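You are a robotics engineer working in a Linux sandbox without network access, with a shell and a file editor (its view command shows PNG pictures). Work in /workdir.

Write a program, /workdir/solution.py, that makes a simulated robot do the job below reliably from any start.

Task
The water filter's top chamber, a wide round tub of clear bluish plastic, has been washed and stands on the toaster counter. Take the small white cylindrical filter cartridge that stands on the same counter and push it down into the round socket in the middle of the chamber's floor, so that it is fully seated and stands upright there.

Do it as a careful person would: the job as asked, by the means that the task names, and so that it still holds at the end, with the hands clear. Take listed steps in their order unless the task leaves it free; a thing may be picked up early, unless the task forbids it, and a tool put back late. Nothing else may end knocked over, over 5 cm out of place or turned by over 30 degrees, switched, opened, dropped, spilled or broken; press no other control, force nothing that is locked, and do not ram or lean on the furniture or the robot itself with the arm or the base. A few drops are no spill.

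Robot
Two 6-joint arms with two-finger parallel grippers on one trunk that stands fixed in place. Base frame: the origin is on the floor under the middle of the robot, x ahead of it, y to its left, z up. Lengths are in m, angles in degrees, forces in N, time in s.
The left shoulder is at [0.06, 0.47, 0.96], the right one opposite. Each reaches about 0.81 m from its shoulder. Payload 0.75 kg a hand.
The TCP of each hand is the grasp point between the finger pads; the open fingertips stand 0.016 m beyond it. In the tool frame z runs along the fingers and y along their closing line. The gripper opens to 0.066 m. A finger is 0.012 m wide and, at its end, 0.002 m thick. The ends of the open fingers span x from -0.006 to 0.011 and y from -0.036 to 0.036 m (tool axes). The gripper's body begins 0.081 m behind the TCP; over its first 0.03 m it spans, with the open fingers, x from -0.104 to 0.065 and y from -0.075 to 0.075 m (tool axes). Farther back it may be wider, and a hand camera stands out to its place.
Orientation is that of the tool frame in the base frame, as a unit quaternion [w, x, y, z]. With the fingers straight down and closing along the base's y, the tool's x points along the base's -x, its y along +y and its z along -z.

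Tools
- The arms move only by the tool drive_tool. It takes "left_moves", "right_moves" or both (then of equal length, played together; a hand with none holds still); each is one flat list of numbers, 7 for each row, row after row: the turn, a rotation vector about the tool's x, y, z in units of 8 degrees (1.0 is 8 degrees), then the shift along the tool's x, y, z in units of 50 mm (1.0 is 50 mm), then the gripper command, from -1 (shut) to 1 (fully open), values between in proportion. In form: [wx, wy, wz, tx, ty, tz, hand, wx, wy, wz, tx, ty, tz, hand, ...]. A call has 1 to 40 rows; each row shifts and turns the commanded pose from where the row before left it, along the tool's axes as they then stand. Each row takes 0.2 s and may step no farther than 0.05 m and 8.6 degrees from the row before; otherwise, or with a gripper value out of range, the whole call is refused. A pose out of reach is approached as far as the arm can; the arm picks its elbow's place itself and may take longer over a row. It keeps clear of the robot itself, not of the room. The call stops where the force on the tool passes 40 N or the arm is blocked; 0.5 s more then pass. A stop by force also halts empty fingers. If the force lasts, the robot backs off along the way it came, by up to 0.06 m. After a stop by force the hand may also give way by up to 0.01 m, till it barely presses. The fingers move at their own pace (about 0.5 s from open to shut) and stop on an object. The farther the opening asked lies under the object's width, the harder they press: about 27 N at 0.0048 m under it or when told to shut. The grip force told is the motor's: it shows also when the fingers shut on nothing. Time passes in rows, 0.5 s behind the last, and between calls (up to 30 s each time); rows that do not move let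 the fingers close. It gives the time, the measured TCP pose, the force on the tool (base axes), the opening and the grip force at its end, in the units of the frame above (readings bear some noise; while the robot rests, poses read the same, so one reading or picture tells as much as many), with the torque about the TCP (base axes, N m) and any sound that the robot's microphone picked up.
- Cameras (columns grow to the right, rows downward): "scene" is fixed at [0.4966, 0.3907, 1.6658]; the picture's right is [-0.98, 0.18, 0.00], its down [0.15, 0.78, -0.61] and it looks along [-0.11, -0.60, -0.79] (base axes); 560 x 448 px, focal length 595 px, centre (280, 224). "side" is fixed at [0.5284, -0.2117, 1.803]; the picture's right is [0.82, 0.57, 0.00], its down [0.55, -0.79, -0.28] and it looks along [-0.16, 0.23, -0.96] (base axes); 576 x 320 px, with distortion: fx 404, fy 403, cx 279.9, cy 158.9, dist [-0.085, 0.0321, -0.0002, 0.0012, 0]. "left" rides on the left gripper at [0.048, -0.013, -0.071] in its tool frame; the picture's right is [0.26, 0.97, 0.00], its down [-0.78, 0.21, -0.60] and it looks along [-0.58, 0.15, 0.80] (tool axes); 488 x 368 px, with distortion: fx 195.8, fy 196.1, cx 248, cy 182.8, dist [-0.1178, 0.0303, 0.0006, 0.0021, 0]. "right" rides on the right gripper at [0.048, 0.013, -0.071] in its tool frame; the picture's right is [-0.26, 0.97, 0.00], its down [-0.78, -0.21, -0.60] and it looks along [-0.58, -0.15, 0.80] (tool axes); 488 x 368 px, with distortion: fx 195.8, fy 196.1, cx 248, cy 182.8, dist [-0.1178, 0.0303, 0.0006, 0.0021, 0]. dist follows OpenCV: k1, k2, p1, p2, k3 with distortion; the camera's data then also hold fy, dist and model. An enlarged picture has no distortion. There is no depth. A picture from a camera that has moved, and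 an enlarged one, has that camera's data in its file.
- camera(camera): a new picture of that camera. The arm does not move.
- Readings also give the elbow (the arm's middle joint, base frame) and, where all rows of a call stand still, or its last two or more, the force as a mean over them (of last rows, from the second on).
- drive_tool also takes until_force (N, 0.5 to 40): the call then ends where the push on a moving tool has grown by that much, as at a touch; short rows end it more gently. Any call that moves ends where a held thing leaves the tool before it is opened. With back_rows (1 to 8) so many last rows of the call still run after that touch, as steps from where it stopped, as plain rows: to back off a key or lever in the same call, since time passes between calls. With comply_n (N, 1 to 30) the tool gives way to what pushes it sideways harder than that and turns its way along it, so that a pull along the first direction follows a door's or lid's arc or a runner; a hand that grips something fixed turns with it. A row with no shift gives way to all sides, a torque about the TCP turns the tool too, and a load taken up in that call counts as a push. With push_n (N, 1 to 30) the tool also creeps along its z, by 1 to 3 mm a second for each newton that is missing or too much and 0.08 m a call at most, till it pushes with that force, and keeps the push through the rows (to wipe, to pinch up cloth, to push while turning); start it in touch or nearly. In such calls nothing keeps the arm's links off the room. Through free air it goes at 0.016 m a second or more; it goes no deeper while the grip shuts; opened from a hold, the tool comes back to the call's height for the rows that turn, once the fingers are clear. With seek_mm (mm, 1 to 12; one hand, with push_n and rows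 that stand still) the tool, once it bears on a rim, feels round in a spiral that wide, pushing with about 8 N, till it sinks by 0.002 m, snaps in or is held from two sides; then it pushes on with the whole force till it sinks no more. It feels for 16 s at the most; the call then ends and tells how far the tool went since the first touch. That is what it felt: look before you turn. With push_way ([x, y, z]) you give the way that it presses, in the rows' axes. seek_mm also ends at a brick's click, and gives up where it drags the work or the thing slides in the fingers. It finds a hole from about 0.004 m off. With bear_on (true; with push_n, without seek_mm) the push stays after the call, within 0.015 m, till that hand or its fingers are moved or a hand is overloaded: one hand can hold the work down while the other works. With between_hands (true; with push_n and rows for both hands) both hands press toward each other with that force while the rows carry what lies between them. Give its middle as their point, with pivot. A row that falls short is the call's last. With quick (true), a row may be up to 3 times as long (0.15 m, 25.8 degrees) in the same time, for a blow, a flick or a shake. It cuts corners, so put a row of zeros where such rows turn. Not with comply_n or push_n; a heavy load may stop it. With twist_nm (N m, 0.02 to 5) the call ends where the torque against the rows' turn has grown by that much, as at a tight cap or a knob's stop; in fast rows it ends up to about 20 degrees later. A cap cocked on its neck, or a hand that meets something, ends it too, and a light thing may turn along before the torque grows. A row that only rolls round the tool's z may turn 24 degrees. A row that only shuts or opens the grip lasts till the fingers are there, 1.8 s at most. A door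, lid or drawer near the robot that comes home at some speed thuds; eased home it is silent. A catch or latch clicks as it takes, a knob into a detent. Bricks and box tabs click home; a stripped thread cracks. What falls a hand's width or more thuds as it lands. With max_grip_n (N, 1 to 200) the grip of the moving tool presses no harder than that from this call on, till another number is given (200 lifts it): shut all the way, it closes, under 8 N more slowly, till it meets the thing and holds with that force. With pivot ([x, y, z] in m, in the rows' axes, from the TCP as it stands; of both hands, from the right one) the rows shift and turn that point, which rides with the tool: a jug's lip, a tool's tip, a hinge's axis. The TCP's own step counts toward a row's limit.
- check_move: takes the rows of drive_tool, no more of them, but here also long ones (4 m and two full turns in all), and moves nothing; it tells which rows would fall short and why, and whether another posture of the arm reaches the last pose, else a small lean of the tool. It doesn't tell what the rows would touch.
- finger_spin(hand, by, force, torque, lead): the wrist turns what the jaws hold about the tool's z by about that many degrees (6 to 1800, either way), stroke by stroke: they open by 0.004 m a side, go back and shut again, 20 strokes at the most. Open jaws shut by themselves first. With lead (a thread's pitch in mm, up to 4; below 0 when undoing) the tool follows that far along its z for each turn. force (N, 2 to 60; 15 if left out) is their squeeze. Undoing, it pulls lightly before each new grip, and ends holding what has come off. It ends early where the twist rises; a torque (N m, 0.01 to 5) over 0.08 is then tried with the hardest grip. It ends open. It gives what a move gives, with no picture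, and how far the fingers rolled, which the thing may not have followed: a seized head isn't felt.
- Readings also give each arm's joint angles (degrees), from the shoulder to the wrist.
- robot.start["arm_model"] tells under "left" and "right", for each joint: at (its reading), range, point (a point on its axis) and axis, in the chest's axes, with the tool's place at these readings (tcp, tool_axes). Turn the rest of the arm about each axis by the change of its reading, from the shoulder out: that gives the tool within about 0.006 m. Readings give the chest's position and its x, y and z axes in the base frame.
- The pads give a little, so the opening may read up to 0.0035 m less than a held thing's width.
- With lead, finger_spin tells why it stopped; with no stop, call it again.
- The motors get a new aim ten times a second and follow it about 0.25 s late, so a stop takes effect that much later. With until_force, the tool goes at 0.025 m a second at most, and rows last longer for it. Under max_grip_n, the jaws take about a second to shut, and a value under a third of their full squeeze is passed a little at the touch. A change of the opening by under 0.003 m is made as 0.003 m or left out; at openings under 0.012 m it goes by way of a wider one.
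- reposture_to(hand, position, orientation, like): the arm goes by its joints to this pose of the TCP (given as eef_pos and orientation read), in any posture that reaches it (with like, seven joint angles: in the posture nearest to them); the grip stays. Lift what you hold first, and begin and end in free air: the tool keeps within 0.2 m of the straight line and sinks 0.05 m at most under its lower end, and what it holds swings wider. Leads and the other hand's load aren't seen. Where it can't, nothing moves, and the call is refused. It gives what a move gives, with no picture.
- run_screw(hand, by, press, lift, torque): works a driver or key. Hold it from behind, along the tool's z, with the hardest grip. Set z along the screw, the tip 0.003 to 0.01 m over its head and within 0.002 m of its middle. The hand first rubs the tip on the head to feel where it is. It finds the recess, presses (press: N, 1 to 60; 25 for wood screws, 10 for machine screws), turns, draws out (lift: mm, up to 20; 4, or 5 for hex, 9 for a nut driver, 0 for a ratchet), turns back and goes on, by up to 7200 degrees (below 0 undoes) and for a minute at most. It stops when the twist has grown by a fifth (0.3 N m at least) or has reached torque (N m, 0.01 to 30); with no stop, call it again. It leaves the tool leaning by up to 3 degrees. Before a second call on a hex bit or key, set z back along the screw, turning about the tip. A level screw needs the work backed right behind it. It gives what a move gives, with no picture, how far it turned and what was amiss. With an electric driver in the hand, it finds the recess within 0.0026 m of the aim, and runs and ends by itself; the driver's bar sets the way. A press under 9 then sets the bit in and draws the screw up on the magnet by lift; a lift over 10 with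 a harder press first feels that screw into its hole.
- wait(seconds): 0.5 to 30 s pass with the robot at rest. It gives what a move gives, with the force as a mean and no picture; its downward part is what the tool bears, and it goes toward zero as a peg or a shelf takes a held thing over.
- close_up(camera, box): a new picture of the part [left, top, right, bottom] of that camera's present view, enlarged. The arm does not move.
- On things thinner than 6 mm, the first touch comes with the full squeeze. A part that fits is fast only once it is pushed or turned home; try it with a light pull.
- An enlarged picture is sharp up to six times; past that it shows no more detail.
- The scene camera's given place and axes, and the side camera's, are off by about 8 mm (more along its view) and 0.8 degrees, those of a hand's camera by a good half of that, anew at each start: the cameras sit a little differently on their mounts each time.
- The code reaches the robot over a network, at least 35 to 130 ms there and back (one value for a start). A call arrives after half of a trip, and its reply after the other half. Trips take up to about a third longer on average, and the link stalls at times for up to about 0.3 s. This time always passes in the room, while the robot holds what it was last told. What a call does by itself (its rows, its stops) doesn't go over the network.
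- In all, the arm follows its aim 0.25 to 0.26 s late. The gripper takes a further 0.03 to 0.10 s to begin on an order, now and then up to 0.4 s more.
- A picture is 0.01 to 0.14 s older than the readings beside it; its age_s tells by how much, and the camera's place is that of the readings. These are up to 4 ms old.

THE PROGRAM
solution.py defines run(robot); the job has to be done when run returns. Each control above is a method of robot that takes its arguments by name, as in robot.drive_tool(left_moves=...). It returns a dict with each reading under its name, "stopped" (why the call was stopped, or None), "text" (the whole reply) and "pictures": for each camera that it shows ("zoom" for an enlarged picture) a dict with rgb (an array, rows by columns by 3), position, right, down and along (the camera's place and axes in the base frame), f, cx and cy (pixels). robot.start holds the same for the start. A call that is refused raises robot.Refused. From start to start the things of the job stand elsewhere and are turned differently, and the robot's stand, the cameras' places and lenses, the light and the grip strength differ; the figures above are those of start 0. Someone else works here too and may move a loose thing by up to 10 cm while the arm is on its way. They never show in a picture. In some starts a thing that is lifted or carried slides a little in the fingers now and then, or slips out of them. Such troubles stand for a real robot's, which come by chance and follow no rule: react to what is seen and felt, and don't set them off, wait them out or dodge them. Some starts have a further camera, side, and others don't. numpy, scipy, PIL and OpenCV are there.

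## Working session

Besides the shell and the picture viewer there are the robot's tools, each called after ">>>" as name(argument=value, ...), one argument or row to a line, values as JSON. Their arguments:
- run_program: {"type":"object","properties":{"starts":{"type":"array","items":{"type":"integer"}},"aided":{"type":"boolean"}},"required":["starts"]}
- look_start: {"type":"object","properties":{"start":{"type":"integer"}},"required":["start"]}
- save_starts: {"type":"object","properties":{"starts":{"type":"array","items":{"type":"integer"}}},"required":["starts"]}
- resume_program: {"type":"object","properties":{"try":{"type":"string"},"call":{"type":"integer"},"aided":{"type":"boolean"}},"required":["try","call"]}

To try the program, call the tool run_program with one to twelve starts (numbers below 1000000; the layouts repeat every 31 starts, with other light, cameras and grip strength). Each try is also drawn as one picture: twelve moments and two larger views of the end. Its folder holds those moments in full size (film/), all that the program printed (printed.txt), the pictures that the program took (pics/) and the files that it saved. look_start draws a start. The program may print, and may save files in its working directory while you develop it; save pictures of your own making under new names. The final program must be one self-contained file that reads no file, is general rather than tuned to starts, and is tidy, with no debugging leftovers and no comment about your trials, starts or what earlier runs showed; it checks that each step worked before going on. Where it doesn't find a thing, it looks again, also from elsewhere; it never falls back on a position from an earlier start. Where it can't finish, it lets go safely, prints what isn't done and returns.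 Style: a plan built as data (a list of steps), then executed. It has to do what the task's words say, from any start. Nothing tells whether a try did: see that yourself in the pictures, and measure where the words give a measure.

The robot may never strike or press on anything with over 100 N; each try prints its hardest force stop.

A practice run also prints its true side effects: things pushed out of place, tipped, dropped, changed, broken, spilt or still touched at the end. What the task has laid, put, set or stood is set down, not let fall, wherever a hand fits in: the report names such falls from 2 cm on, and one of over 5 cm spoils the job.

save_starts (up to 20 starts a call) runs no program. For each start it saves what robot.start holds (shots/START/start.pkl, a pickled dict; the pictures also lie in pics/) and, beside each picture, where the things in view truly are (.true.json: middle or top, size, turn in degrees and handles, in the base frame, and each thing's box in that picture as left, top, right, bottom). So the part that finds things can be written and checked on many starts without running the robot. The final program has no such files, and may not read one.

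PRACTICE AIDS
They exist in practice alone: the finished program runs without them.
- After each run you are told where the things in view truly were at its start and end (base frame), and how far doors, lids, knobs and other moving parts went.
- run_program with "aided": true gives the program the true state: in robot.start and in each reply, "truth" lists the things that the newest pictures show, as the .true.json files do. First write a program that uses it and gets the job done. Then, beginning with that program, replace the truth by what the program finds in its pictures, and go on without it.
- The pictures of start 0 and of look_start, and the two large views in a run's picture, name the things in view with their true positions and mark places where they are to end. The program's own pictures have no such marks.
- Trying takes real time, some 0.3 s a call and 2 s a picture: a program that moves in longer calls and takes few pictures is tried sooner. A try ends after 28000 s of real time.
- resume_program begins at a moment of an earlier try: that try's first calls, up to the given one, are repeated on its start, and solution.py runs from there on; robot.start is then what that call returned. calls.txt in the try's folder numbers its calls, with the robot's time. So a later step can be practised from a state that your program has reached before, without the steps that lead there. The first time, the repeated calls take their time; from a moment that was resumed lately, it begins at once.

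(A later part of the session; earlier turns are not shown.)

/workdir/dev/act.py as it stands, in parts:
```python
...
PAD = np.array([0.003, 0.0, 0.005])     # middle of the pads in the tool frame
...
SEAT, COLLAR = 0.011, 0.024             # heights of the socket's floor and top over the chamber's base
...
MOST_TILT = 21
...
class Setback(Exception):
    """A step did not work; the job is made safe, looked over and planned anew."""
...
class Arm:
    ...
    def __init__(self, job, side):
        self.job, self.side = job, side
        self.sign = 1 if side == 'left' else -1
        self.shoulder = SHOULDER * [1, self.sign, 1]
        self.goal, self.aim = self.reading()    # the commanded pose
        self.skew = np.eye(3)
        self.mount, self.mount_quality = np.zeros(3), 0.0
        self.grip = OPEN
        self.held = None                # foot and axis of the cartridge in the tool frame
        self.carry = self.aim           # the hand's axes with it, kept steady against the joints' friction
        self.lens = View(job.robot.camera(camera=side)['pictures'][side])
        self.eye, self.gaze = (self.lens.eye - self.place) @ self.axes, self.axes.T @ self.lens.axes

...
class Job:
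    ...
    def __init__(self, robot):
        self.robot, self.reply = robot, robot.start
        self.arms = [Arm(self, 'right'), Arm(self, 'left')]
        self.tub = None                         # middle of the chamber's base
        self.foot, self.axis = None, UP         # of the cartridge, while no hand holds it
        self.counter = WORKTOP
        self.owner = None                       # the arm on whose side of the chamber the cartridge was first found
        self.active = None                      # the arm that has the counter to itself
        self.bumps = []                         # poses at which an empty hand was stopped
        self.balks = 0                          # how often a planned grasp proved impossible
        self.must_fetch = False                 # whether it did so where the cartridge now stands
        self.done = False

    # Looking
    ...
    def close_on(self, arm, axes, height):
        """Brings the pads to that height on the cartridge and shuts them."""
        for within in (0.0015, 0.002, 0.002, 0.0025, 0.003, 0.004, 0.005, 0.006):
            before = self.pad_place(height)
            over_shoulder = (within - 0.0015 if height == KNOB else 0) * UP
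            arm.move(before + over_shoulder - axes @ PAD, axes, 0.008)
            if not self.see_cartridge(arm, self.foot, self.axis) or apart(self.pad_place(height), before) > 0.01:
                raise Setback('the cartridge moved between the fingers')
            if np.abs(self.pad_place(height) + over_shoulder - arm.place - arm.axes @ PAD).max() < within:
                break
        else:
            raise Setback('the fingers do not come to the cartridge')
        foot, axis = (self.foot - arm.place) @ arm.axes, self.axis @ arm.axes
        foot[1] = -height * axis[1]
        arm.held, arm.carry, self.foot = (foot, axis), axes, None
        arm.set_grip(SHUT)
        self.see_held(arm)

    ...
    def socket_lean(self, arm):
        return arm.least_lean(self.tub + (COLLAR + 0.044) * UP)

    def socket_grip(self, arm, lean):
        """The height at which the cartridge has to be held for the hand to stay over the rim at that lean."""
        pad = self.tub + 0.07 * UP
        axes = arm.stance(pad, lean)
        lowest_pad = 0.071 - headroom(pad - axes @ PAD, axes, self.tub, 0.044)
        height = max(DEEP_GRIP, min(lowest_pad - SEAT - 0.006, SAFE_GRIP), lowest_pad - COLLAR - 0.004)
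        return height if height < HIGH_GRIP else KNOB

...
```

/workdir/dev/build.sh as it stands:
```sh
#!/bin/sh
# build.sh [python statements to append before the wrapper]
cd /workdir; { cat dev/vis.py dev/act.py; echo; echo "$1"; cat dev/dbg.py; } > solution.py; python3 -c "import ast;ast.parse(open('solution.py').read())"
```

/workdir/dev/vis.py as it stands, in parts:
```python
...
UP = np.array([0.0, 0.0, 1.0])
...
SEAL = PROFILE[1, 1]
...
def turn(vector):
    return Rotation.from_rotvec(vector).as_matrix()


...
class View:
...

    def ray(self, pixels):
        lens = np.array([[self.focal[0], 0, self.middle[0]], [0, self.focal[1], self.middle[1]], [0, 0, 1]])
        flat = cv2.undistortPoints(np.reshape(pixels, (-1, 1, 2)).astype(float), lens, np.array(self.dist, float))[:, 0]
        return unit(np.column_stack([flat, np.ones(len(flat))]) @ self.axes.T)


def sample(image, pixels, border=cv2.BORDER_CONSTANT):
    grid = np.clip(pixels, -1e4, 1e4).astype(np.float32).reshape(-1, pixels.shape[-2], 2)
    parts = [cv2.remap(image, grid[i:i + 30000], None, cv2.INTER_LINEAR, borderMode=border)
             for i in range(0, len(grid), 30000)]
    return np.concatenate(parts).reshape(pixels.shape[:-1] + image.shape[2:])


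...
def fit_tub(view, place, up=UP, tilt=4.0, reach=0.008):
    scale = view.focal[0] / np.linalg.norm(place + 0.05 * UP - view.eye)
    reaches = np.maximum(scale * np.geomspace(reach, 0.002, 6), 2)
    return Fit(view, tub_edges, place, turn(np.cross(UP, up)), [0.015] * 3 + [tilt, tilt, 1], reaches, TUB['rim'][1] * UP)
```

```bash
cd /workdir; sed -n 520,910p dev/act.py; cat dev/dbg.py; cat dev/sum.sh dev/lg.sh
```

```text
        self.look_over(arm, self.foot)
        return self.see_cartridge(arm, self.foot, self.axis, 0.16)

    def take_over(self, arm):
        """Lets this arm measure both things for itself, since each arm sees them a little elsewhere."""
        if self.active is not arm:
            beside = self.foot - self.tub
            self.sight_tub(arm)
            self.foot = self.tub + beside
            if not self.sight_cartridge(arm):
                raise Setback('the cartridge is not where it was seen')

    def approach(self, arm, choose, stations):
        """Closes in on the cartridge for the grasp that choose gives, looking again at each station."""
        station, standing = 0, stands(self.axis)
        for _ in range(16):
            if station == 0 and (stands(self.axis) != standing or not (grasp := choose(arm))):
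                self.balks, self.must_fetch = self.balks + 1, True
                raise Setback('the cartridge cannot be taken as planned')
            back, up = stations[station]
            before, axis, beside = self.pad_place(grasp.height), self.axis, self.foot - self.tub
            place = before - back * flat(grasp.axes[:, 2]) + up * UP - grasp.axes @ PAD
            arm.move(*arm.in_reach(place, grasp.axes), 0.03 if station == 0 else 0.012)
            arm.find_fingers()
            if station == 0:
                self.see_tub(arm, self.tub, 0.04)
            if not (fit := self.see_cartridge(arm, self.foot, self.axis, 0.16)):
                raise Setback('the cartridge is not where it was seen')
            if stands(self.axis):
                self.foot = arm.level(fit)
            moved = max(apart(self.pad_place(grasp.height), before), apart(self.foot - self.tub, beside))
            if moved > 0.014 or self.axis @ axis < np.cos(np.radians(8)):
                if station > 1:
                    self.rise(arm)
                station = 0
            elif (station := station + 1) == len(stations):
                self.counter = cartridge_corners(self.foot, self.axis)[:, 2].min()
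                return grasp
        raise Setback('the cartridge does not keep still')

    def pick(self, arm, choose):
        grasp = self.approach(arm, choose, STATIONS)
        self.close_on(arm, grasp.axes, grasp.height)

    def rake(self, arm):
        """Rolls the lying cartridge, under the shut fingertips, out of a place too tight for a grasp."""
        grasp = self.approach(arm, self.raking_pose, STATIONS[:-1])
        place = self.pad_place(grasp.height) - grasp.axes @ PAD
        arm.set_grip(SHUT)
        arm.settle(place + 0.042 * UP, grasp.axes, 0.008, 0.003)
        arm.move(place + RAKE * UP, grasp.axes, 0.005)
        arm.shift(0.06 * unit(flat(self.free_spot(arm) - self.pad_place(grasp.height))), 16)

    def lift(self, arm, height):
        """Raises the cartridge to that height over the counter and checks the hold."""
        place = arm.place + (self.counter + height - arm.held_bottom()) * UP
        arm.settle(*arm.in_reach(place, arm.carry), 0.012, 0.01)
        self.see_held(arm)

    def check_hold(self, arm):
        foot, axis = arm.held
        lean = self.socket_lean(arm)
        if ((PAD - foot) @ axis > max(SEAL + 0.002, self.socket_grip(arm, lean) + 0.006)
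                or lean - np.degrees(np.arccos(-axis[2])) > MOST_TILT - 4):
            raise Setback('the cartridge has slid in the fingers')

    def carry_to_tub(self, arm):
        """Carries the cartridge to the chamber's near side and measures the chamber from there."""
        for _ in range(5):
            tub = self.tub
            axes = arm.stance(tub, 48)
            arm.move(arm.drawn_in(tub - 0.14 * ahead(axes) + 0.185 * UP, axes), axes, 0.015)
            self.see_held(arm, must=False)
            if not self.see_tub(arm, tub, 0.12):
                self.tub = None
                self.look_from_room()
                self.tub = tub if self.tub is None else self.tub
            elif apart(self.tub, tub) < 0.01:
                return
        raise Setback('the chamber is not seen standing still')

    def enter_tub(self, arm):
        way = ahead(arm.stance(self.tub, 45))
        for back, up in ((0.06, 0.116), (0.02, 0.08), (0.0, 0.056), (0.0, 0.042)):
            self.guide_foot(arm, up * UP - back * way, 0.008)

    def lower_into_socket(self, arm):
        """Centres the foot over the socket and lowers it, to the floor or till the hand is near the rim."""
        for _ in range(24):
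            foot, axis = arm.held_pose()
            off, height = apart(foot, self.tub), foot[2] - self.tub[2]
            dip = PROFILE[0, 0] * np.hypot(*axis[:2])
            lowest = max(SEAT + dip, height + 0.001 - headroom(arm.place, arm.axes, self.tub, arm.opening))
            if self.in_socket(arm) and height < lowest + 0.003:
                return
            if axis[2] < np.cos(np.radians(MOST_TILT)):
                raise Setback('the cartridge has turned too far in the fingers')
            if off < 0.004 and height < lowest + 0.005 and lowest > COLLAR + 0.008:
                raise Setback('the cartridge sits too deep in the fingers')
            free = self.in_socket(arm) or off < 0.002 and height < COLLAR + dip + 0.012
            self.guide_foot(arm, max(lowest - 0.001, height - 0.014 if free else COLLAR + dip + 0.005) * UP, 0.004)
        raise Setback('the cartridge did not go into the socket')

    def let_go(self, arm):
        self.foot, axis = arm.held_pose()
        self.axis, self.must_fetch = UP if stands(axis) else axis, False
        arm.set_grip(LOOSE)
        arm.held = None

    def hold_knob(self, arm):
        """Takes the cartridge in the socket by its knob, where the fingers can bear on its shoulder."""
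        knob = self.tub + (SEAT + KNOB) * UP
        axes = arm.stance(knob, max(arm.least_lean(knob), min(arm.least_lean(knob, EASY_STRETCH), 48)))
        place = knob + 0.008 * UP - axes @ PAD
        arm.settle(*arm.in_reach(place, axes), 0.008, 0.006)
        self.track_tub(arm)
        if not self.see_cartridge(arm, self.tub + SEAT * UP, UP):
            raise Setback('the cartridge does not stand in the socket')
        self.close_on(arm, axes, KNOB)
        if not arm.holds_knob:
            raise Setback('the fingers have missed the knob')
        if not self.in_socket(arm):
            self.lower_into_socket(arm)

    def press(self, arm):
        """Pushes straight down till the force has grown by PUSH, and checks that the cartridge took it.

        The soft joints take some centimetres of command to build that force; a stop before then is their friction."""
        for _ in range(3):
            stopped = arm.shift(-0.1 * UP, 40, until_force=PUSH)
            if not stopped:
                arm.shift(0.1 * UP, 20)
            pad = arm.place + arm.axes @ PAD
            if not arm.holds_knob or apart(pad, self.tub) > 0.025:
                break
            row = re.search(r'row (\d+)', stopped or '')
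            if not row or int(row[1]) >= 14:
                arm.held = (self.tub + SEAT * UP - arm.place) @ arm.axes, UP @ arm.axes
                return
        raise Setback('the cartridge did not take a firm push')

    def carry_low(self, arm, spot):
        """Carries the upright cartridge just over the counter, round the chamber, to a spot."""
        if apart(arm.held_pose()[0], spot) > 0.05:
            middle = flat((arm.held_pose()[0] + spot) / 2 - self.tub)
            middle = self.tub + unit(middle) * max(np.linalg.norm(middle), 0.175)
            self.bring_foot(arm, np.r_[middle[:2], self.counter + LOW], 0.015)
            self.see_held(arm, must=False)
        for _ in range(4):
            self.bring_foot(arm, np.r_[spot[:2], self.counter + LOW], 0.015)
            self.see_held(arm, must=False)
            if apart(arm.held_pose()[0], spot) < 0.004:
                break

    def put_down(self, arm):
        """Lowers the cartridge where it is, upright if it nearly is, till the counter bears it, and lets go."""
        self.see_held(arm, must=False)
        foot, axis = arm.held_pose()
        for height, step in ((0.03, 0.012), (0.006, 0.006)):
            if arm.held_bottom() > self.counter + height or axis[2] < 0.99 and height < 0.01:
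                if stands(axis):
                    self.bring_foot(arm, np.r_[foot[:2], self.counter + height], step)
                else:
                    arm.move(arm.place + (self.counter + height - arm.held_bottom()) * UP, arm.carry, step)
                self.see_held(arm, must=False)
        still = 0
        for _ in range(12):
            before = arm.place[2]
            arm.shift(-0.007 * UP, 2)
            still = still + 1 if before - arm.place[2] < 0.002 else 0
            if still >= (1 if arm.held_bottom() < self.counter + 0.006 else 3):
                arm.shift((0.005 + 0.007 * still) * UP, 2)
                return self.let_go(arm)
        raise Setback('there is no counter under the cartridge')

    def turn_lying(self, arm):
        """Carries the lying cartridge to the free spot and turns it there so that it can be stood up."""
        _, place, axes = self.best_lay(arm, self.free_spot(arm), arm.carry, arm.held[1])
        arm.carry = axes
        arm.settle(*arm.in_reach(place + 0.045 * UP, axes), 0.025, 0.01)

    def stand_up(self, arm):
        """Rolls the hand half round over the free spot, which brings the lying cartridge upright."""
        spot = self.free_spot(arm)
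        arm.move(arm.drawn_in(spot + 0.09 * UP, arm.carry), arm.carry, 0.015)
        self.bring_foot(arm, spot + 0.05 * UP, 0.025)

    def withdraw(self, arm):
        self.rise(arm)
        arm.set_grip(OPEN)

    def inspect(self, arm):
        """Checks from above that the cartridge stands upright on the socket's floor."""
        self.track_tub(arm)
        fit = self.see_cartridge(arm, self.tub + SEAT * UP, UP)
        if not (fit and apart(fit.place, self.tub) < 0.008 and fit.place[2] < self.tub[2] + COLLAR - 0.003
                and fit.up[2] > np.cos(np.radians(5))):
            raise Setback('the cartridge does not stand upright in the socket')
        self.done = True

    # Planning

    def other_arm(self, arm):
        return self.arms[arm is self.arms[0]]

    def free_spot(self, arm):
        """Where this arm has most room: beside the chamber where the cartridge was found, if that is its side."""
        return np.r_[self.tub[:2] + [-0.07, arm.sign * 0.24], self.counter] if arm is self.owner else self.shared_spot()

    def shared_spot(self):
        """A place before the chamber where both arms can take the cartridge; nearer the other after each balk."""
        other = self.other_arm(self.owner)
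        for forward, sideways in [(-0.1, 0.11), (-0.108, 0.098), (-0.115, 0.085)][np.clip(self.balks - 1, 0, 2):]:
            spot = np.r_[self.tub[:2] + [forward, self.owner.sign * sideways], self.counter]
            if self.socket_grasp(other, spot + 0.006 * other.outward(spot), strict=True):
                break
        return spot

    def awkwardness(self, arm, pad, axes, stretch=STRETCH):
        """What speaks against having the open hand there; infinite where it cannot be."""
        place = pad - axes @ PAD
        if arm.stretch(place + 0.005 * UP, axes) > stretch:
            return np.inf
        swing, _, outward = arm.angles(place, axes)
        from_tub, from_counter = clearance(place, axes, np.r_[self.tub[:2], self.counter])
        behind = (place + hand_outline(OPEN) @ axes.T)[:, 0].max() - max(self.tub[0] + BACK, pad[0] + 0.026)
        if abs(swing - 180) > 181 - SWING or outward < -15 or from_tub < 0.005 or from_counter < 0.004 or behind > 0.004:
            return np.inf
        bumps = sum(apart(place, at) < 0.12 and np.trace(axes.T @ held) > 2.85 for at, held in self.bumps)
        return 1000 * (max(0.02 - from_tub, 0) + max(0.014 - from_counter, 0) + max(behind, 0)) + 100 * bumps

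    def socket_lean(self, arm):
        return arm.least_lean(self.tub + (COLLAR + 0.044) * UP)

    def socket_grip(self, arm, lean):
        """The height at which the cartridge has to be held for the hand to stay over the rim at that lean."""
        pad = self.tub + 0.07 * UP
        axes = arm.stance(pad, lean)
        lowest_pad = 0.071 - headroom(pad - axes @ PAD, axes, self.tub, 0.044)
        height = max(DEEP_GRIP, min(lowest_pad - SEAT - 0.006, SAFE_GRIP), lowest_pad - COLLAR - 0.004)
        return height if height < HIGH_GRIP else KNOB

    def standing_grasp(self, arm, foot, options, swings, stretch=STRETCH):
        """The best grasp of the standing cartridge, of options (cost, lean, height); a hand that faces the
        counter is farthest from the things at its back and sides."""
        grasps = []
        for (cost, lean, height), swing in itertools.product(options, swings):
            axes = arm.stance(foot, lean, swing)
            cost += self.awkwardness(arm, foot + height * UP, axes, stretch) + 0.3 * abs(heading(axes[:, 2]))
            grasps.append(Grasp(cost, axes, height))
        return cheapest(grasps)

    def socket_grasp(self, arm, foot=None, strict=False):
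        """A grasp with which this arm can bring the cartridge into the socket; if strict, one nearly as deep as
        the socket allows. Only at the end of its reach does an arm carry it by the knob."""
        least = self.socket_lean(arm)
        heights = {lean: self.socket_grip(arm, max(least, lean - 3)) for lean in range(least, 66)}
        highest = max(heights[least] + 0.001, SAFE_GRIP if strict else HIGH_GRIP)
        options = [(2 * (lean - least) + 2000 * height, lean, height) for lean, height in heights.items() if height <= highest]
        return self.standing_grasp(arm, self.foot if foot is None else foot, options, np.arange(SWING, 60, 4))

    def fetching_grasp(self, arm):
        """Any grasp of the standing cartridge, as deep and as easy as may be."""
        options = [(abs(lean - 44) + 2000 * height, lean, height)
                   for lean in range(30, 69, 2) for height in (DEEP_GRIP, SAFE_GRIP, HIGH_GRIP, KNOB)]
        swings = np.arange(SWING, 86, 8)
        return (self.standing_grasp(arm, self.foot, options, np.r_[swings, -swings])
                or self.standing_grasp(arm, self.foot, options, [SWING], FULL_STRETCH))

    def lying_grasps(self, arm, way, leans):
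        """Grasps across the lying cartridge, the hand leaning along it towards its foot (way -1) or its knob."""
        for askew, lean, roll in itertools.product((0, -8, 8, -16, 16), leans, (0, -8, 8, -16, 16)):
            axes = hand_axes(heading(way * self.axis) + askew, lean, roll)
            cost = self.awkwardness(arm, self.pad_place(DEEP_GRIP), axes) + abs(askew) + 0.7 * abs(roll)
            yield Grasp(cost, axes, DEEP_GRIP), lean

    def standing_up_grasp(self, arm):
        return cheapest(grasp._replace(cost=grasp.cost + abs(lean - 44)) for grasp, lean in self.lying_grasps(arm, -1, range(28, 53, 4)))

    def best_lay(self, arm, spot, axes, axis):
        """Cost and pose of the hand that lay the cartridge (axis in the tool frame) at a spot, with its foot
        as nearly towards the counter's back as the arm can turn it."""
        pad, lays = spot + 0.024 * UP, []
        for off in range(-180, 180, 10):
            turned = yaw(arm.bearing(pad) + arm.sign * 25 + off - heading(-axes @ axis)) @ axes
            lays.append((abs(off) + self.awkwardness(arm, pad, turned), pad - turned @ PAD, turned))
        return min(lays, key=lambda lay: lay[0])

    def turning_grasp(self, arm):
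        grasps = [grasp for way in (-1, 1) for grasp, _ in self.lying_grasps(arm, way, range(-10, 56, 5)) if grasp.cost < np.inf]
        spot = self.free_spot(arm)
        return cheapest(grasp._replace(cost=3 * grasp.cost + self.best_lay(arm, spot, grasp.axes, self.axis @ grasp.axes)[0])
                        for grasp in sorted(grasps, key=lambda grasp: grasp.cost)[:60])

    def raking_pose(self, arm):
        """The hand over the lying cartridge, facing it from the side of the free spot; none near the counter's edge."""
        pad = self.pad_place(DEEP_GRIP) + RAKE * UP
        across = np.cross(UP, self.axis)
        across *= np.sign(across @ (pad - self.free_spot(arm)))
        poses = [(abs(askew) + abs(lean - 35), hand_axes(heading(across) + askew, lean))
                 for askew in range(-70, 71, 10) for lean in range(25, 66, 5)]
        if (pad - 0.025 * across)[0] > self.tub[0] - FRONT:
            return cheapest(Grasp(cost + self.awkwardness(arm, pad, axes), axes, DEEP_GRIP) for cost, axes in poses)

    def plan(self):
        """The steps (each with its arm and what else it takes) from the present state on."""
        return self.seating_plan() if stands(self.axis) else self.righting_plan()

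    def seating_plan(self):
        """The steps that bring the standing cartridge into the socket, by the arm that can hold it deeper there."""
        owner, other = self.owner, self.other_arm(self.owner)
        lean = self.socket_lean(owner)
        arm = other if self.socket_grip(owner, lean) > SAFE_GRIP and self.socket_lean(other) < lean - 1 else owner
        steps = [(self.take_over, arm)]
        if apart(self.foot, self.tub) > TUB['rim'][0]:
            fetcher = owner if self.fetching_grasp(owner) else other
            spot = self.free_spot(arm if fetcher is owner else other)
            if self.must_fetch or not self.socket_grasp(arm, strict=apart(self.foot, spot) > 0.015):
                steps[:0] = [(self.take_over, fetcher), (self.pick, fetcher, self.fetching_grasp), (self.lift, fetcher, LOW),
                             (self.carry_low, fetcher, spot), (self.put_down, fetcher), (self.withdraw, fetcher)]
            steps += [(self.pick, arm, self.socket_grasp), (self.lift, arm, LOW), (self.check_hold, arm),
                      (self.lift, arm, HIGH), (self.check_hold, arm), (self.carry_to_tub, arm), (self.enter_tub, arm),
                      (self.lower_into_socket, arm), (self.let_go, arm)]
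        return steps + [(step, arm) for step in (self.hold_knob, self.press, self.let_go, self.withdraw,
                                                 self.inspect, self.park)]

    def righting_plan(self):
        """The steps that stand a fallen cartridge up, or else bring it to lie better; a new survey follows them."""
        owner, other = self.owner, self.other_arm(self.owner)
        for arm, choose, move in ((owner, self.standing_up_grasp, self.stand_up), (other, self.standing_up_grasp, self.stand_up),
                                  (owner, self.turning_grasp, self.turn_lying), (owner, self.raking_pose, None),
                                  (other, self.turning_grasp, self.turn_lying)):
            if choose(arm):
                steps = [(self.pick, arm, choose), (self.lift, arm, 0.04), (move, arm), (self.put_down, arm)]
                return [(self.take_over, arm), *(steps if move else [(self.rake, arm)]), (self.withdraw, arm)]
        raise DeadEnd('the cartridge lies where no hand can take it')

    def clearing_plan(self):
        """The steps that put down what a hand still holds and take the hands up."""
        steps = []
        for arm in self.arms:
            if arm.held and arm.opening < 0.01:
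                arm.held = None
            if arm.held:
                foot = arm.held_pose()[0]
                if self.in_socket(arm) or arm.holds_knob and apart(foot, self.tub) < 0.03 and foot[2] < self.tub[2] + 0.035:
                    steps += [(self.let_go, arm)]
                elif apart(foot, self.tub) < 0.125 or foot[0] < self.tub[0] - FRONT and foot[2] > self.counter + 0.06:
                    steps += [(self.rise, arm), (self.bring_foot, arm, self.shared_spot() + HIGH * UP, 0.015),
                              (self.put_down, arm)]
                else:
                    steps += [(self.put_down, arm)]
            if arm.held or arm.grip < OPEN or arm.place[2] < self.counter + 0.17:
                steps += [(self.withdraw, arm)]
        return steps


def cheapest(grasps):
    return min((grasp for grasp in grasps if grasp.cost < np.inf), key=lambda grasp: grasp.cost, default=None)


def execute(plan):
    for step, *arguments in plan:
        step(*arguments)


def run(robot):
    job, dead_ends = Job(robot), 0
    for _ in range(ROUNDS):
        try:
            execute(job.clearing_plan())
            job.survey()
            execute(job.plan())
        except (Setback, robot.Refused) as setback:
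            print(f'Setback: {setback}.')
            dead_ends += isinstance(setback, DeadEnd)
        if job.done:
            print('Done: the cartridge is pressed home and stands upright in the socket.')
            return
        if len(job.bumps) >= MOST_BUMPS or dead_ends >= MOST_DEAD_ENDS:
            break
    for plan in (job.clearing_plan, lambda: [(job.park, arm) for arm in job.arms]):
        try:
            execute(plan())
        except (Setback, robot.Refused) as setback:
            print(f'Setback: {setback}.')
    print('Not done: the cartridge is not seated in the socket.')


# ---- development wrapper
import pickle, traceback
np.set_printoptions(precision=1, suppress=True, linewidth=220)
DATA = []
LOG = open('log.txt', 'w')
def log(*a): print(*a, file=LOG, flush=True)
STATE = {'truth': {}, 'job': None, 'tag': ''}
class Spy:
    def __init__(s, robot): s.r = robot; s.start = robot.start; s.Refused = robot.Refused
    def __getattr__(s, name):
        def call(**kw):
            r = getattr(s.r, name)(**kw)
            t = r.get('truth') or []
            if isinstance(t, dict): t = t.get('things', [])
            for x in t: STATE['truth'][x['name']] = x
            if name in ('camera', 'close_up'):
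                j = STATE['job']; arm = [a for a in getattr(j, 'arms', []) if a.side == kw['camera']]
                DATA.append(dict(tag=STATE['tag'], cam=kw['camera'], box=kw.get('box'), pic=list(r['pictures'].values())[0], truth=t, time=j.reply['time'],
                    arm=arm and dict(read=arm[0].reading(), skew=arm[0].skew, mount=arm[0].mount, w=arm[0].opening, held=arm[0].held), tub=getattr(j, 'tub', None), cart=getattr(j, 'foot', None), axis=getattr(j, 'axis', None)))
            return r
        return call
def wrap(cls, name, after):
    f = getattr(cls, name)
    def g(self, *a, **k):
        old = STATE['tag']; STATE['tag'] = (old + '/' + name) if cls is Job else old
        try: out = f(self, *a, **k)
        finally: STATE['tag'] = old
        after(self, out, *a, **k); return out
    setattr(cls, name, g)
def tr(name):
    x = STATE['truth'].get(name)
    return np.array(x['centre']) * 1e3 if x else np.zeros(3), x['tilt'] if x else -1
def trs():
    c, t = tr('new filter cartridge'); k, _ = tr('filter top chamber')
    return 'TRUE c %s tilt %s c-k %s' % (c, t, c - k + [0, 0, 45 - 37])
def d_drive(a, out, rows, **k):
    r = a.job.reply
    log('  drive %s n%d t%.1f' % (a.side[0], len(rows), r['time']), a.place * 1e3, a.angles(a.place, a.axes), 'D%.0f' % (1e3 * a.stretch(a.place, a.axes)), 'L%.0f/%.0f' % (1e3 * np.linalg.norm(a.goal - a.place), np.degrees(Rotation.from_matrix(a.aim @ a.reading()[1].T).magnitude())), 'F', r[a.side + '_contact_force'], 'w%.1f' % (a.opening * 1e3), 'q', np.round(r[a.side + '_joint angles'])[4:], out or '', [l for l in r['text'].split('\n') if re.search('sound|hear|click|thud|microph', l)] or '', k or '')
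wrap(Arm, 'drive', d_drive)
def d_fing(a, o):
    if getattr(a, '_q', None) != a.mount_quality: log('  fingers', a.mount * 1e3, '%.2f' % a.mount_quality)
    a._q = a.mount_quality
wrap(Arm, 'find_fingers', d_fing)
LAST = {}
def spyfit(name):
    f = globals()[name]
    def g(*a, **k):
        out = f(*a, **k); LAST[name] = out
        if DATA: DATA[-1].setdefault('fits', []).append((name, out.place, out.axes, out.share(), a[0].eye, a[0].axes))
        return out
    globals()[name] = g
spyfit('fit_tub'); spyfit('fit_cartridge')
def shares(n): f = LAST[n]; return '#%d ' % (len(DATA) - 1) + ' '.join('%s%.2f' % (k[:2], f.share(k)) for k in dict.fromkeys(f.names)) + ' all%.2f' % f.share()
sk = lambda a: Rotation.from_matrix(a.skew).as_rotvec(degrees=True)[:2]
wrap(Job, 'see_tub', lambda j, o, a, *x: log('see_tub', o and j.tub * 1e3, sk(a), shares('fit_tub'), 'TRUE', tr('filter top chamber')[0]))
wrap(Job, 'see_cartridge', lambda j, o, a, *x, **k: log('see_cart', o is not None and j.foot * 1e3, o is not None and np.degrees(o.up[:2] if stands(o.up) else [np.arctan2(o.up[1], o.up[0]), o.up[2], 9]), sk(a), shares('fit_cartridge'), trs()))
def d_held(j, o, a, *x, **k):
    foot, axis = a.held; d = PAD - foot; h = d @ axis
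    log('held h%.1f' % (h * 1e3), (d - h * axis) * 1e3, 'lean %.1f roll %.1f' % (np.degrees(np.arctan2(axis[0], -axis[2])), np.degrees(axis[1])), shares('fit_cartridge'), 'n%d' % len(LAST['fit_cartridge'].hits), trs())
wrap(Job, 'see_held', d_held)
wrap(Job, 'track_tub', lambda j, o, a: log('track foot', a.held and (a.held_pose()[0] - j.tub) * 1e3, 'tub', j.tub * 1e3, sk(a), 'gap %.1f' % (1e3 * headroom(a.place, a.axes, j.tub, a.opening)), shares('fit_tub'), trs()))
wrap(Job, 'look_from_room', lambda j, o: log('room', j.tub is not None and j.tub * 1e3, j.foot is not None and j.foot * 1e3))
for n in 'survey sight_tub pick lift carry_to_tub enter_tub lower_into_socket let_go hold_knob press put_down carry_low turn_lying withdraw inspect stand_up rake'.split():
    if hasattr(Job, n): wrap(Job, n, lambda j, o, *a, n=n: log('== done', n, 't', j.reply['time'], *[getattr(x, 'side', getattr(x, '__name__', x)) for x in a]))
wrap(Job, 'close_on', lambda j, o, a, ax, h: log('== grasp', a.side, a.angles(a.place, ax), 'h%.0f' % (h * 1e3)))
_si = Setback.__init__
def si(self, *a): log('!! SETBACK', STATE['tag'], *a); _si(self, *a)
Setback.__init__ = si
_init = Job.__init__
def init(self, robot): STATE['job'] = self; _init(self, robot)
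Job.__init__ = init
_run = run
def run(robot):
    try: _run(Spy(robot))
    except Exception: log(traceback.format_exc()); print(traceback.format_exc()[-100:])
    finally:
        for d in DATA: d['pic'] = dict(d['pic'], rgb=cv2.imencode('.jpg', d['pic']['rgb'], [cv2.IMWRITE_JPEG_QUALITY, 95, cv2.IMWRITE_JPEG_SAMPLING_FACTOR, cv2.IMWRITE_JPEG_SAMPLING_FACTOR_444])[1])
        pickle.dump(DATA, open('data.pkl', 'wb'))
#!/bin/sh
# sum.sh 021 : short account of the runs
for d in /workdir/runs/$1_start*; do echo "## $(basename $d): $(grep -h '^== \|^!! ' $d/log.txt | sed 's/\[ */[/; s/  */ /g' | awk '$1=="!!"{s=$0; sub(/.*(cartridge|arm was stopped|chamber|fingers do|hand would) */,"",s); sub(/.*hand\): the /,"",s); printf "!(%s) ", substr(s,1,18); next} $2=="grasp"{printf "{%s %.0f %s} ", substr($3,1,1),substr($4,2),$NF; next} $3=="pick"{printf "%s ", substr($7,1,7); next} {printf "%s ", substr($3,1,5)}' | sed 's/sight //g; s/withd //g; s/let_g //g; s/surve //g; s/carry enter lower/IN/g; s/hold_ press inspe/PRESS/' | cut -c1-420) t=$(grep -h '^== done' $d/log.txt | tail -1 | awk '{print $5}')"
grep -h 'Error\|Refused' $d/log.txt | cut -c1-130 | head -3; done
#!/bin/sh
# lg.sh run from_t to_t : compact log between two robot times
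awk -v a=$2 -v b=$3 '/^  drive/{t=substr($4,2)+0} t>=a && t<=b' /workdir/runs/$1/log.txt | sed 's/ q \[[^]]*\]//; s/ \(fo\|ri\|se\)[0-9].* all/ all/; s/ (the readings.*//; s/(right hand): //; s/(left hand): //; s/  */ /g' | cut -c1-170
```

```bash
cd /workdir; ls runs | grep 033; dev/sum.sh 033; for d in runs/033_*; do echo $d; grep -n -B6 'slid in the fingers' $d/log.txt | head -24 | cut -c1-190; done
```

```text
033_start4
033_start9
## 033_start4: {r 37 h50} socket_ lift lift carry enter !(sits too deep in t)  t=49.1
KeyError: 80
## 033_start9: {r 29 h67} socket_ lift !(has slid in the fi) put_d {r 29 h67} socket_ lift !(has slid in the fi) put_d {r 29 h67} socket_ lift !(has slid in the fi) put_d {r 29 h67} socket_ lift !(has slid in the fi) put_d {r 29 h67} socket_ lift !(has slid in the fi) !(held thing left th) {r 29 h67} socket_ lift !(held thing left th) {r 29 h67} socket_ lift !(has slid in the fi) put_d {r 29 h67} socket_ lift lift IN {r 13 h67} PRE t=341.7
runs/033_start4
runs/033_start9
26-== grasp right [ 28.9 -28.5  51.6] h67
27-== done pick t 31.9 right socket_grasp
28-  drive r n3 t33.1 [ 574.3 -175.   986.7] [ 28.1 -27.9  50.2] D473 L15/2 F [-5.8, -4.6, -6.3] w21.6 q [-69.  38. -96.]   
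29-  drive r n2 t34.3 [ 575.1 -176.7  999.1] [ 28.6 -28.6  50.8] D475 L23/2 F [-0.6, -0.8, -9.0] w20.2 q [-69.  39. -96.]   
30-held h69.4 [0.5 0.  0.8] lean 59.4 roll -0.3 #14 fo1.00 se1.00 sh0.71 ne0.81 kn0.79 si0.95 all0.86 n146 TRUE c [ 588. -189.  961.] tilt 2 c-k [ -22. -199.   14.]
31-== done lift t 34.3 right 0.022
32:!! SETBACK  the cartridge has slid in the fingers
--
73-== grasp right [ 28.8 -28.5  51.7] h67
74-== done pick t 71.6 right socket_grasp
75-  drive r n2 t72.7 [ 579.6 -175.   983.8] [ 28.  -28.1  49.9] D477 L14/1 F [-4.5, -3.9, -6.7] w21.2 q [-69.  39. -97.]   
76-  drive r n2 t73.7 [ 581.5 -174.7  996.2] [ 28.6 -28.3  50.4] D481 L24/3 F [-0.1, 1.6, -8.8] w21.2 q [-68.  40. -98.]   
77-held h68.9 [0.9 0.  1.5] lean 59.2 roll -0.1 #26 fo1.00 se0.90 sh0.68 ne0.89 kn0.86 si0.95 all0.87 n146 TRUE c [ 594. -186.  960.] tilt 1 c-k [ -16. -196.   13.]
78-== done lift t 73.7 right 0.022
79:!! SETBACK  the cartridge has slid in the fingers
--
126-== grasp right [ 29.  -28.6  51.6] h67
127-== done pick t 115.3 right socket_grasp
128-  drive r n2 t116.3 [ 579.5 -175.4  992.5] [ 28.4 -28.3  50.9] D477 L24/3 F [0.3, -0.7, -9.1] w21.6 q [-70.  39. -96.]   
129-  drive r n2 t117.3 [ 579.8 -176.9 1004.7] [ 29.3 -28.9  51.1] D479 L25/3 F [0.4, -1.6, -11.2] w21.6 q [-69.  40. -96.]   
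130-held h68.2 [ 0.5 -0.   0.9] lean 59.0 roll 0.3 #43 fo1.00 se0.90 sh0.71 ne0.85 kn0.81 si0.81 all0.84 n142 TRUE c [ 593. -188.  969.] tilt 0 c-k [ -17. -198.   22.]
131-== done lift t 117.3 right 0.022
132:!! SETBACK  the cartridge has slid in the fingers
--
```

```bash
cd /workdir; cp dev/act.py dev/act_v6.py; diff <(cat dev/vis.py dev/act.py) solution.py | head -30
python3 - <<'E'
s=open('dev/act.py').read()
def rep(a,b):
    global s
    assert s.count(a)==1,a
    s=s.replace(a,b)
rep("""        self.carry = self.aim           # the hand's axes with it, kept steady against the joints' friction
""","""        self.taken_at = 0.0             # the height on it at which it was taken
        self.carry = self.aim           # the hand's axes with it, kept steady against the joints' friction
""")
rep("arm.held, arm.carry, self.foot = (foot, axis), axes, None","arm.held, arm.taken_at, arm.carry, self.foot = (foot, axis), height, axes, None")
rep("""        lean = self.socket_lean(arm)
        if ((PAD - foot) @ axis > max(SEAL + 0.002, self.socket_grip(arm, lean) + 0.006)
                or lean - np.degrees(np.arccos(-axis[2])) > MOST_TILT - 4):
""","""        if ((PAD - foot) @ axis > max(SEAL + 0.002, arm.taken_at + 0.006)
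                or self.socket_lean(arm) - np.degrees(np.arccos(-axis[2])) > MOST_TILT - 4):
""")
rep("""                raise Setback('the cartridge sits too deep in the fingers')
""","""                self.hold_higher += 0.004
                raise Setback('the cartridge sits too deep in the fingers')
""")
rep("""        self.done = False
""","""        self.hold_higher = 0.0                  # added to the grip's height when the rim has kept the hand back
        self.done = False
""")
rep("lowest_pad - COLLAR - 0.004)\n","lowest_pad - COLLAR - 0.004) + self.hold_higher\n")
open('dev/act.py','w').write(s)
E
```

```text
1260a1261,1344
> 
> STRETCH -= 0.012; EASY_STRETCH -= 0.012
> _sl = Job.socket_lean
> Job.socket_lean = lambda j, a: _sl(j, a) if a.side == 'right' else 80
> 
> 
> # ---- development wrapper
> import pickle, traceback
> np.set_printoptions(precision=1, suppress=True, linewidth=220)
> DATA = []
> LOG = open('log.txt', 'w')
> def log(*a): print(*a, file=LOG, flush=True)
> STATE = {'truth': {}, 'job': None, 'tag': ''}
> class Spy:
>     def __init__(s, robot): s.r = robot; s.start = robot.start; s.Refused = robot.Refused
>     def __getattr__(s, name):
>         def call(**kw):
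>             r = getattr(s.r, name)(**kw)
>             t = r.get('truth') or []
>             if isinstance(t, dict): t = t.get('things', [])
>             for x in t: STATE['truth'][x['name']] = x
>             if name in ('camera', 'close_up'):
>                 j = STATE['job']; arm = [a for a in getattr(j, 'arms', []) if a.side == kw['camera']]
>                 DATA.append(dict(tag=STATE['tag'], cam=kw['camera'], box=kw.get('box'), pic=list(r['pictures'].values())[0], truth=t, time=j.reply['time'],
>                     arm=arm and dict(read=arm[0].reading(), skew=arm[0].skew, mount=arm[0].mount, w=arm[0].opening, held=arm[0].held), tub=getattr(j, 'tub', None), cart=getattr(j, 'foot', None), axis=getattr(j, 'axis', None)))
>             return r
>         return call
> def wrap(cls, name, after):
>     f = getattr(cls, name)
```

```bash
cd /workdir; dev/build.sh "STRETCH -= 0.012; EASY_STRETCH -= 0.012
_sl = Job.socket_lean
Job.socket_lean = lambda j, a: _sl(j, a) if a.side == 'right' else 65"
```

```text
(no output)
```

>>> run_program(
  starts=[4,9],
)

```text
start 4: the program ran to its end; ended at 148 s after 135 calls; force stops 0; side effects: none; picture: runs/034_start4/film.png
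truly, at the start (base frame, m): new filter cartridge middle [0.505, -0.16, 0.947], turned 70.0 degrees; filter cartridge socket top [0.56, 0.06, 0.918], turned 180.0 degrees; filter top chamber middle [0.56, 0.06, 0.955], turned 180.0 degrees
truly, at the end (base frame, m): new filter cartridge middle [0.562, 0.062, 0.955], turned 138.0 degrees; filter cartridge socket top [0.561, 0.06, 0.918], turned 180.0 degrees; microwave popcorn button middle [0.58, 0.427, 1.045], slid to -0.0 (shut 0.0, open 0.002); microwave one minute button middle [0.58, 0.427, 1.021], slid to -0.0 (shut 0.0, open 0.002); microwave four minute button middle [0.58, 0.427, 0.998], slid to -0.0 (shut 0.0, open 0.002); microwave plus ten seconds button middle [0.58, 0.427, 0.974], slid to -0.0 (shut 0.0, open 0.002); microwave stop button middle [0.58, 0.427, 0.946], slid to -0.0 (shut 0.0, open 0.002); microwave door middle [0.592, 0.644, 0.995], turned to 0.0 degrees (shut 0.0, open 92.0); microwave door release button middle [0.58, 0.401, 0.895], slid to -0.0 (shut 0.0, open 0.002)
truly, parts that move: microwave popcorn button slides from 0 (shut) to 2 (open) mm: -0 at the start, -0 to -0 on the way, -0 at the end; microwave one minute button slides from 0 (shut) to 2 (open) mm: -0 at the start, -0 to -0 on the way, -0 at the end; microwave four minute button slides from 0 (shut) to 2 (open) mm: -0 at the start, -0 to -0 on the way, -0 at the end; microwave plus ten seconds button slides from 0 (shut) to 2 (open) mm: -0 at the start, -0 to -0 on the way, -0 at the end; microwave stop button slides from 0 (shut) to 2 (open) mm: -0 at the start, -0 to -0 on the way, -0 at the end; microwave door turns from 0 (shut) to 92 (open) degrees: 0 at the start, 0 to 0 on the way, 0 at the end; microwave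 door release button slides from 0 (shut) to 2 (open) mm: -0 at the start, -0 to -0 on the way, -0 at the end; toaster cancel button slides from 0 (shut) to 2 (open) mm: -0 at the start, -0 to -0 on the way, -0 at the end
Setback: the cartridge sits too deep in the fingers.
Done: the cartridge is pressed home and stands upright in the socket.

start 9: the program ran to its end; ended at 80 s after 65 calls; force stops 0; side effects: none; picture: runs/034_start9/film.png
truly, at the start (base frame, m): new filter cartridge middle [0.588, -0.188, 0.947], turned 149.0 degrees; filter cartridge socket top [0.61, 0.01, 0.918], turned 180.0 degrees; microwave popcorn button middle [0.63, 0.377, 1.045], slid to -0.0 (shut 0.0, open 0.002); microwave one minute button middle [0.63, 0.377, 1.021], slid to -0.0 (shut 0.0, open 0.002); microwave potato button middle [0.63, 0.351, 1.045], slid to -0.0 (shut 0.0, open 0.002); microwave two minute button middle [0.63, 0.351, 1.021], slid to -0.0 (shut 0.0, open 0.002); microwave four minute button middle [0.63, 0.377, 0.998], slid to -0.0 (shut 0.0, open 0.002); microwave drink button middle [0.63, 0.325, 1.045], slid to -0.0 (shut 0.0, open 0.002); microwave five minute button middle [0.63, 0.351, 0.998], slid to -0.0 (shut 0.0, open 0.002); microwave three minute button middle [0.63, 0.325, 1.021], slid to -0.0 (shut 0.0, open 0.002); microwave plus ten seconds button middle [0.63, 0.377, 0.974], slid to -0.0 (shut 0.0, open 0.002); microwave six minute button middle [0.63, 0.325, 0.998], slid to -0.0 (shut 0.0, open 0.002); microwave plus thirty seconds button middle [0.63, 0.351, 0.974], slid to -0.0 (shut 0.0, open 0.002); microwave door middle [0.642, 0.594, 0.995], turned to 0.0 degrees (shut 0.0, open 92.0); microwave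 stop button middle [0.63, 0.377, 0.946], slid to -0.0 (shut 0.0, open 0.002); microwave plus sixty seconds button middle [0.63, 0.325, 0.974], slid to -0.0 (shut 0.0, open 0.002)
truly, at the end (base frame, m): new filter cartridge middle [0.615, 0.014, 0.955], turned -178.0 degrees; filter cartridge socket top [0.615, 0.013, 0.918], turned -178.0 degrees; microwave popcorn button middle [0.63, 0.377, 1.045], slid to -0.0 (shut 0.0, open 0.002); microwave one minute button middle [0.63, 0.377, 1.021], slid to -0.0 (shut 0.0, open 0.002); microwave potato button middle [0.63, 0.351, 1.045], slid to -0.0 (shut 0.0, open 0.002); microwave two minute button middle [0.63, 0.351, 1.021], slid to -0.0 (shut 0.0, open 0.002); microwave four minute button middle [0.63, 0.377, 0.998], slid to -0.0 (shut 0.0, open 0.002); microwave drink button middle [0.63, 0.325, 1.045], slid to -0.0 (shut 0.0, open 0.002); microwave five minute button middle [0.63, 0.351, 0.998], slid to -0.0 (shut 0.0, open 0.002); microwave three minute button middle [0.63, 0.325, 1.021], slid to -0.0 (shut 0.0, open 0.002); microwave plus ten seconds button middle [0.63, 0.377, 0.974], slid to -0.0 (shut 0.0, open 0.002); microwave six minute button middle [0.63, 0.325, 0.998], slid to -0.0 (shut 0.0, open 0.002); microwave plus thirty seconds button middle [0.63, 0.351, 0.974], slid to -0.0 (shut 0.0, open 0.002); microwave door middle [0.642, 0.594, 0.995], turned to 0.0 degrees (shut 0.0, open 92.0); microwave stop button middle [0.63, 0.377, 0.946], slid to -0.0 (shut 0.0, open 0.002); microwave plus sixty seconds button middle [0.63, 0.325, 0.974], slid to -0.0 (shut 0.0, open 0.002)
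truly, parts that move: microwave popcorn button slides from 0 (shut) to 2 (open) mm: -0 at the start, -0 to -0 on the way, -0 at the end; microwave one minute button slides from 0 (shut) to 2 (open) mm: -0 at the start, -0 to -0 on the way, -0 at the end; microwave potato button slides from 0 (shut) to 2 (open) mm: -0 at the start, -0 to -0 on the way, -0 at the end; microwave two minute button slides from 0 (shut) to 2 (open) mm: -0 at the start, -0 to -0 on the way, -0 at the end; microwave four minute button slides from 0 (shut) to 2 (open) mm: -0 at the start, -0 to -0 on the way, -0 at the end; microwave drink button slides from 0 (shut) to 2 (open) mm: -0 at the start, -0 to -0 on the way, -0 at the end; microwave five minute button slides from 0 (shut) to 2 (open) mm: -0 at the start, -0 to -0 on the way, -0 at the end; microwave three minute button slides from 0 (shut) to 2 (open) mm: -0 at the start, -0 to -0 on the way, -0 at the end
Done: the cartridge is pressed home and stands upright in the socket.
```

```bash
cd /workdir; cat > dev/final.sh <<'E'
#!/bin/sh
cd /workdir
{ cat dev/head.py; grep -v 'self.debug = ' dev/vis.py; echo; cat dev/act.py; } > solution.py
python3 -c "import ast;ast.parse(open('solution.py').read())"
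E
chmod +x dev/final.sh
cat > dev/head.py <<'E'
"""Seats the filter cartridge in the socket of the water filter's top chamber.

The room's cameras find both things, and the hand's camera measures them by fitting their edges.
A plan (a list of steps) is built from what is seen and then executed: take the cartridge, lower it
into the socket, take it anew by its knob, press it home, withdraw and look. Each step checks its
result; after a setback the hands are cleared, the counter is surveyed again and a new plan is built.
Lengths are in m, angles in degrees, places in the base frame.
"""
E
dev/final.sh; python3 -m pyflakes solution.py 2>&1 | head; python3 - <<'E'
import ast,re
s=open('/workdir/solution.py').read()
t=ast.parse(s)
names=[n.name for n in ast.walk(t) if isinstance(n,(ast.FunctionDef,ast.ClassDef))]
names+=[x.id for n in t.body if isinstance(n,ast.Assign) for tg in n.targets for x in ast.walk(tg) if isinstance(x,ast.Name)]
names+=list({x.attr for x in ast.walk(t) if isinstance(x,ast.Attribute) and isinstance(x.ctx,ast.Store)})
print([n for n in names if len(re.findall(r'\b'+n+r'\b',s))<2])
print(len(s.splitlines()), max(map(len,s.splitlines())))
print([l for l in s.splitlines() if re.search(r'open\(|debug|pickle|truth|trial|start \d|sleep',l)])
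E
sed -n 355,368p solution.py
```

```text
python3.13: No module named pyflakes
['run', 'ray']
1270 138
[]
    return score.max(), places[np.argmax(score)]


def fit_tub(view, place, up=UP, tilt=4.0, reach=0.008):
    scale = view.focal[0] / np.linalg.norm(place + 0.05 * UP - view.eye)
    reaches = np.maximum(scale * np.geomspace(reach, 0.002, 6), 2)
    return Fit(view, tub_edges, place, turn(np.cross(UP, up)), [0.015] * 3 + [tilt, tilt, 1], reaches, TUB['rim'][1] * UP)



SHOULDER = np.array([0.06, 0.47, 0.96])
WRIST = 0.2                             # from the TCP back to the wrist
STRETCH = 0.577                         # farthest from its shoulder that the wrist works well
EASY_STRETCH, FULL_STRETCH = 0.555, 0.595
```

```bash
cd /workdir; cp dev/vis.py dev/vis_v5.py; grep -n 'fit_tub(' dev/vis.py dev/act.py; python3 - <<'E'
s=open('dev/vis.py').read()
i=s.index("    def ray(self"); j=s.index("def sample(")
s=s[:i].rstrip()+"\n\n\n"+s[j:]
s=s.replace("def fit_tub(view, place, up=UP, tilt=4.0, reach=0.008):","def fit_tub(view, place, tilt=4.0, reach=0.008):")
s=s.replace("place, turn(np.cross(UP, up)), [0.015]","place, np.eye(3), [0.015]")
open('dev/vis.py','w').write(s)
E
sed -i 's/dev\/vis.py; echo; cat/dev\/vis.py; cat/' dev/final.sh; dev/final.sh; awk 'length>125{print FILENAME":"FNR": "$0}' dev/vis.py dev/act.py
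```

```text
dev/vis.py:351:def fit_tub(view, place, up=UP, tilt=4.0, reach=0.008):
dev/act.py:299:        fit = fit_tub(view, tub_guess(view, grid(place, [0.012, 0.012, 0.024], [0.003, 0.003, 0.004]))[1])
dev/act.py:360:            fit = fit_tub(view, self.tub, tilt=1.5, reach=reach)
dev/vis.py:277:     outside, inside = (sample(bright, view.project(shifts[:, None] + (edges.points + k * across) @ axes.T), cv2.BORDER_REPLICATE)
dev/vis.py:304:     hide(view, place + np.array([[x, y, z] for x, z in ((-0.021, -0.068), (-0.021, -0.09)) for y in (-0.06, 0, 0.06)]) @ axes.T)
dev/vis.py:320:         edges.add(name, ring - across, ring + across, TUB[name][1] * UP, -np.array(tint) if name == 'rim' else tint, weight, 1)
dev/act.py:220:             aims = [self.aim] + [turn(share * unwind) @ lead @ self.posed(start + share * (place - start), first + share * (last - first))
dev/act.py:371:             fit = self.search_cartridge(arm.view(), grid(np.r_[foot[:2], self.counter], [span, span, 0], [0.002] * 3), arm.view)
dev/act.py:780:         options = [(2 * (lean - least) + 2000 * height, lean, height) for lean, height in heights.items() if height <= highest]
dev/act.py:799:         return cheapest(grasp._replace(cost=grasp.cost + abs(lean - 44)) for grasp, lean in self.lying_grasps(arm, -1, range(28, 53, 4)))
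dev/act.py:811:         grasps = [grasp for way in (-1, 1) for grasp, _ in self.lying_grasps(arm, way, range(-10, 56, 5)) if grasp.cost < np.inf]
dev/act.py:851:         for arm, choose, move in ((owner, self.standing_up_grasp, self.stand_up), (other, self.standing_up_grasp, self.stand_up),
```

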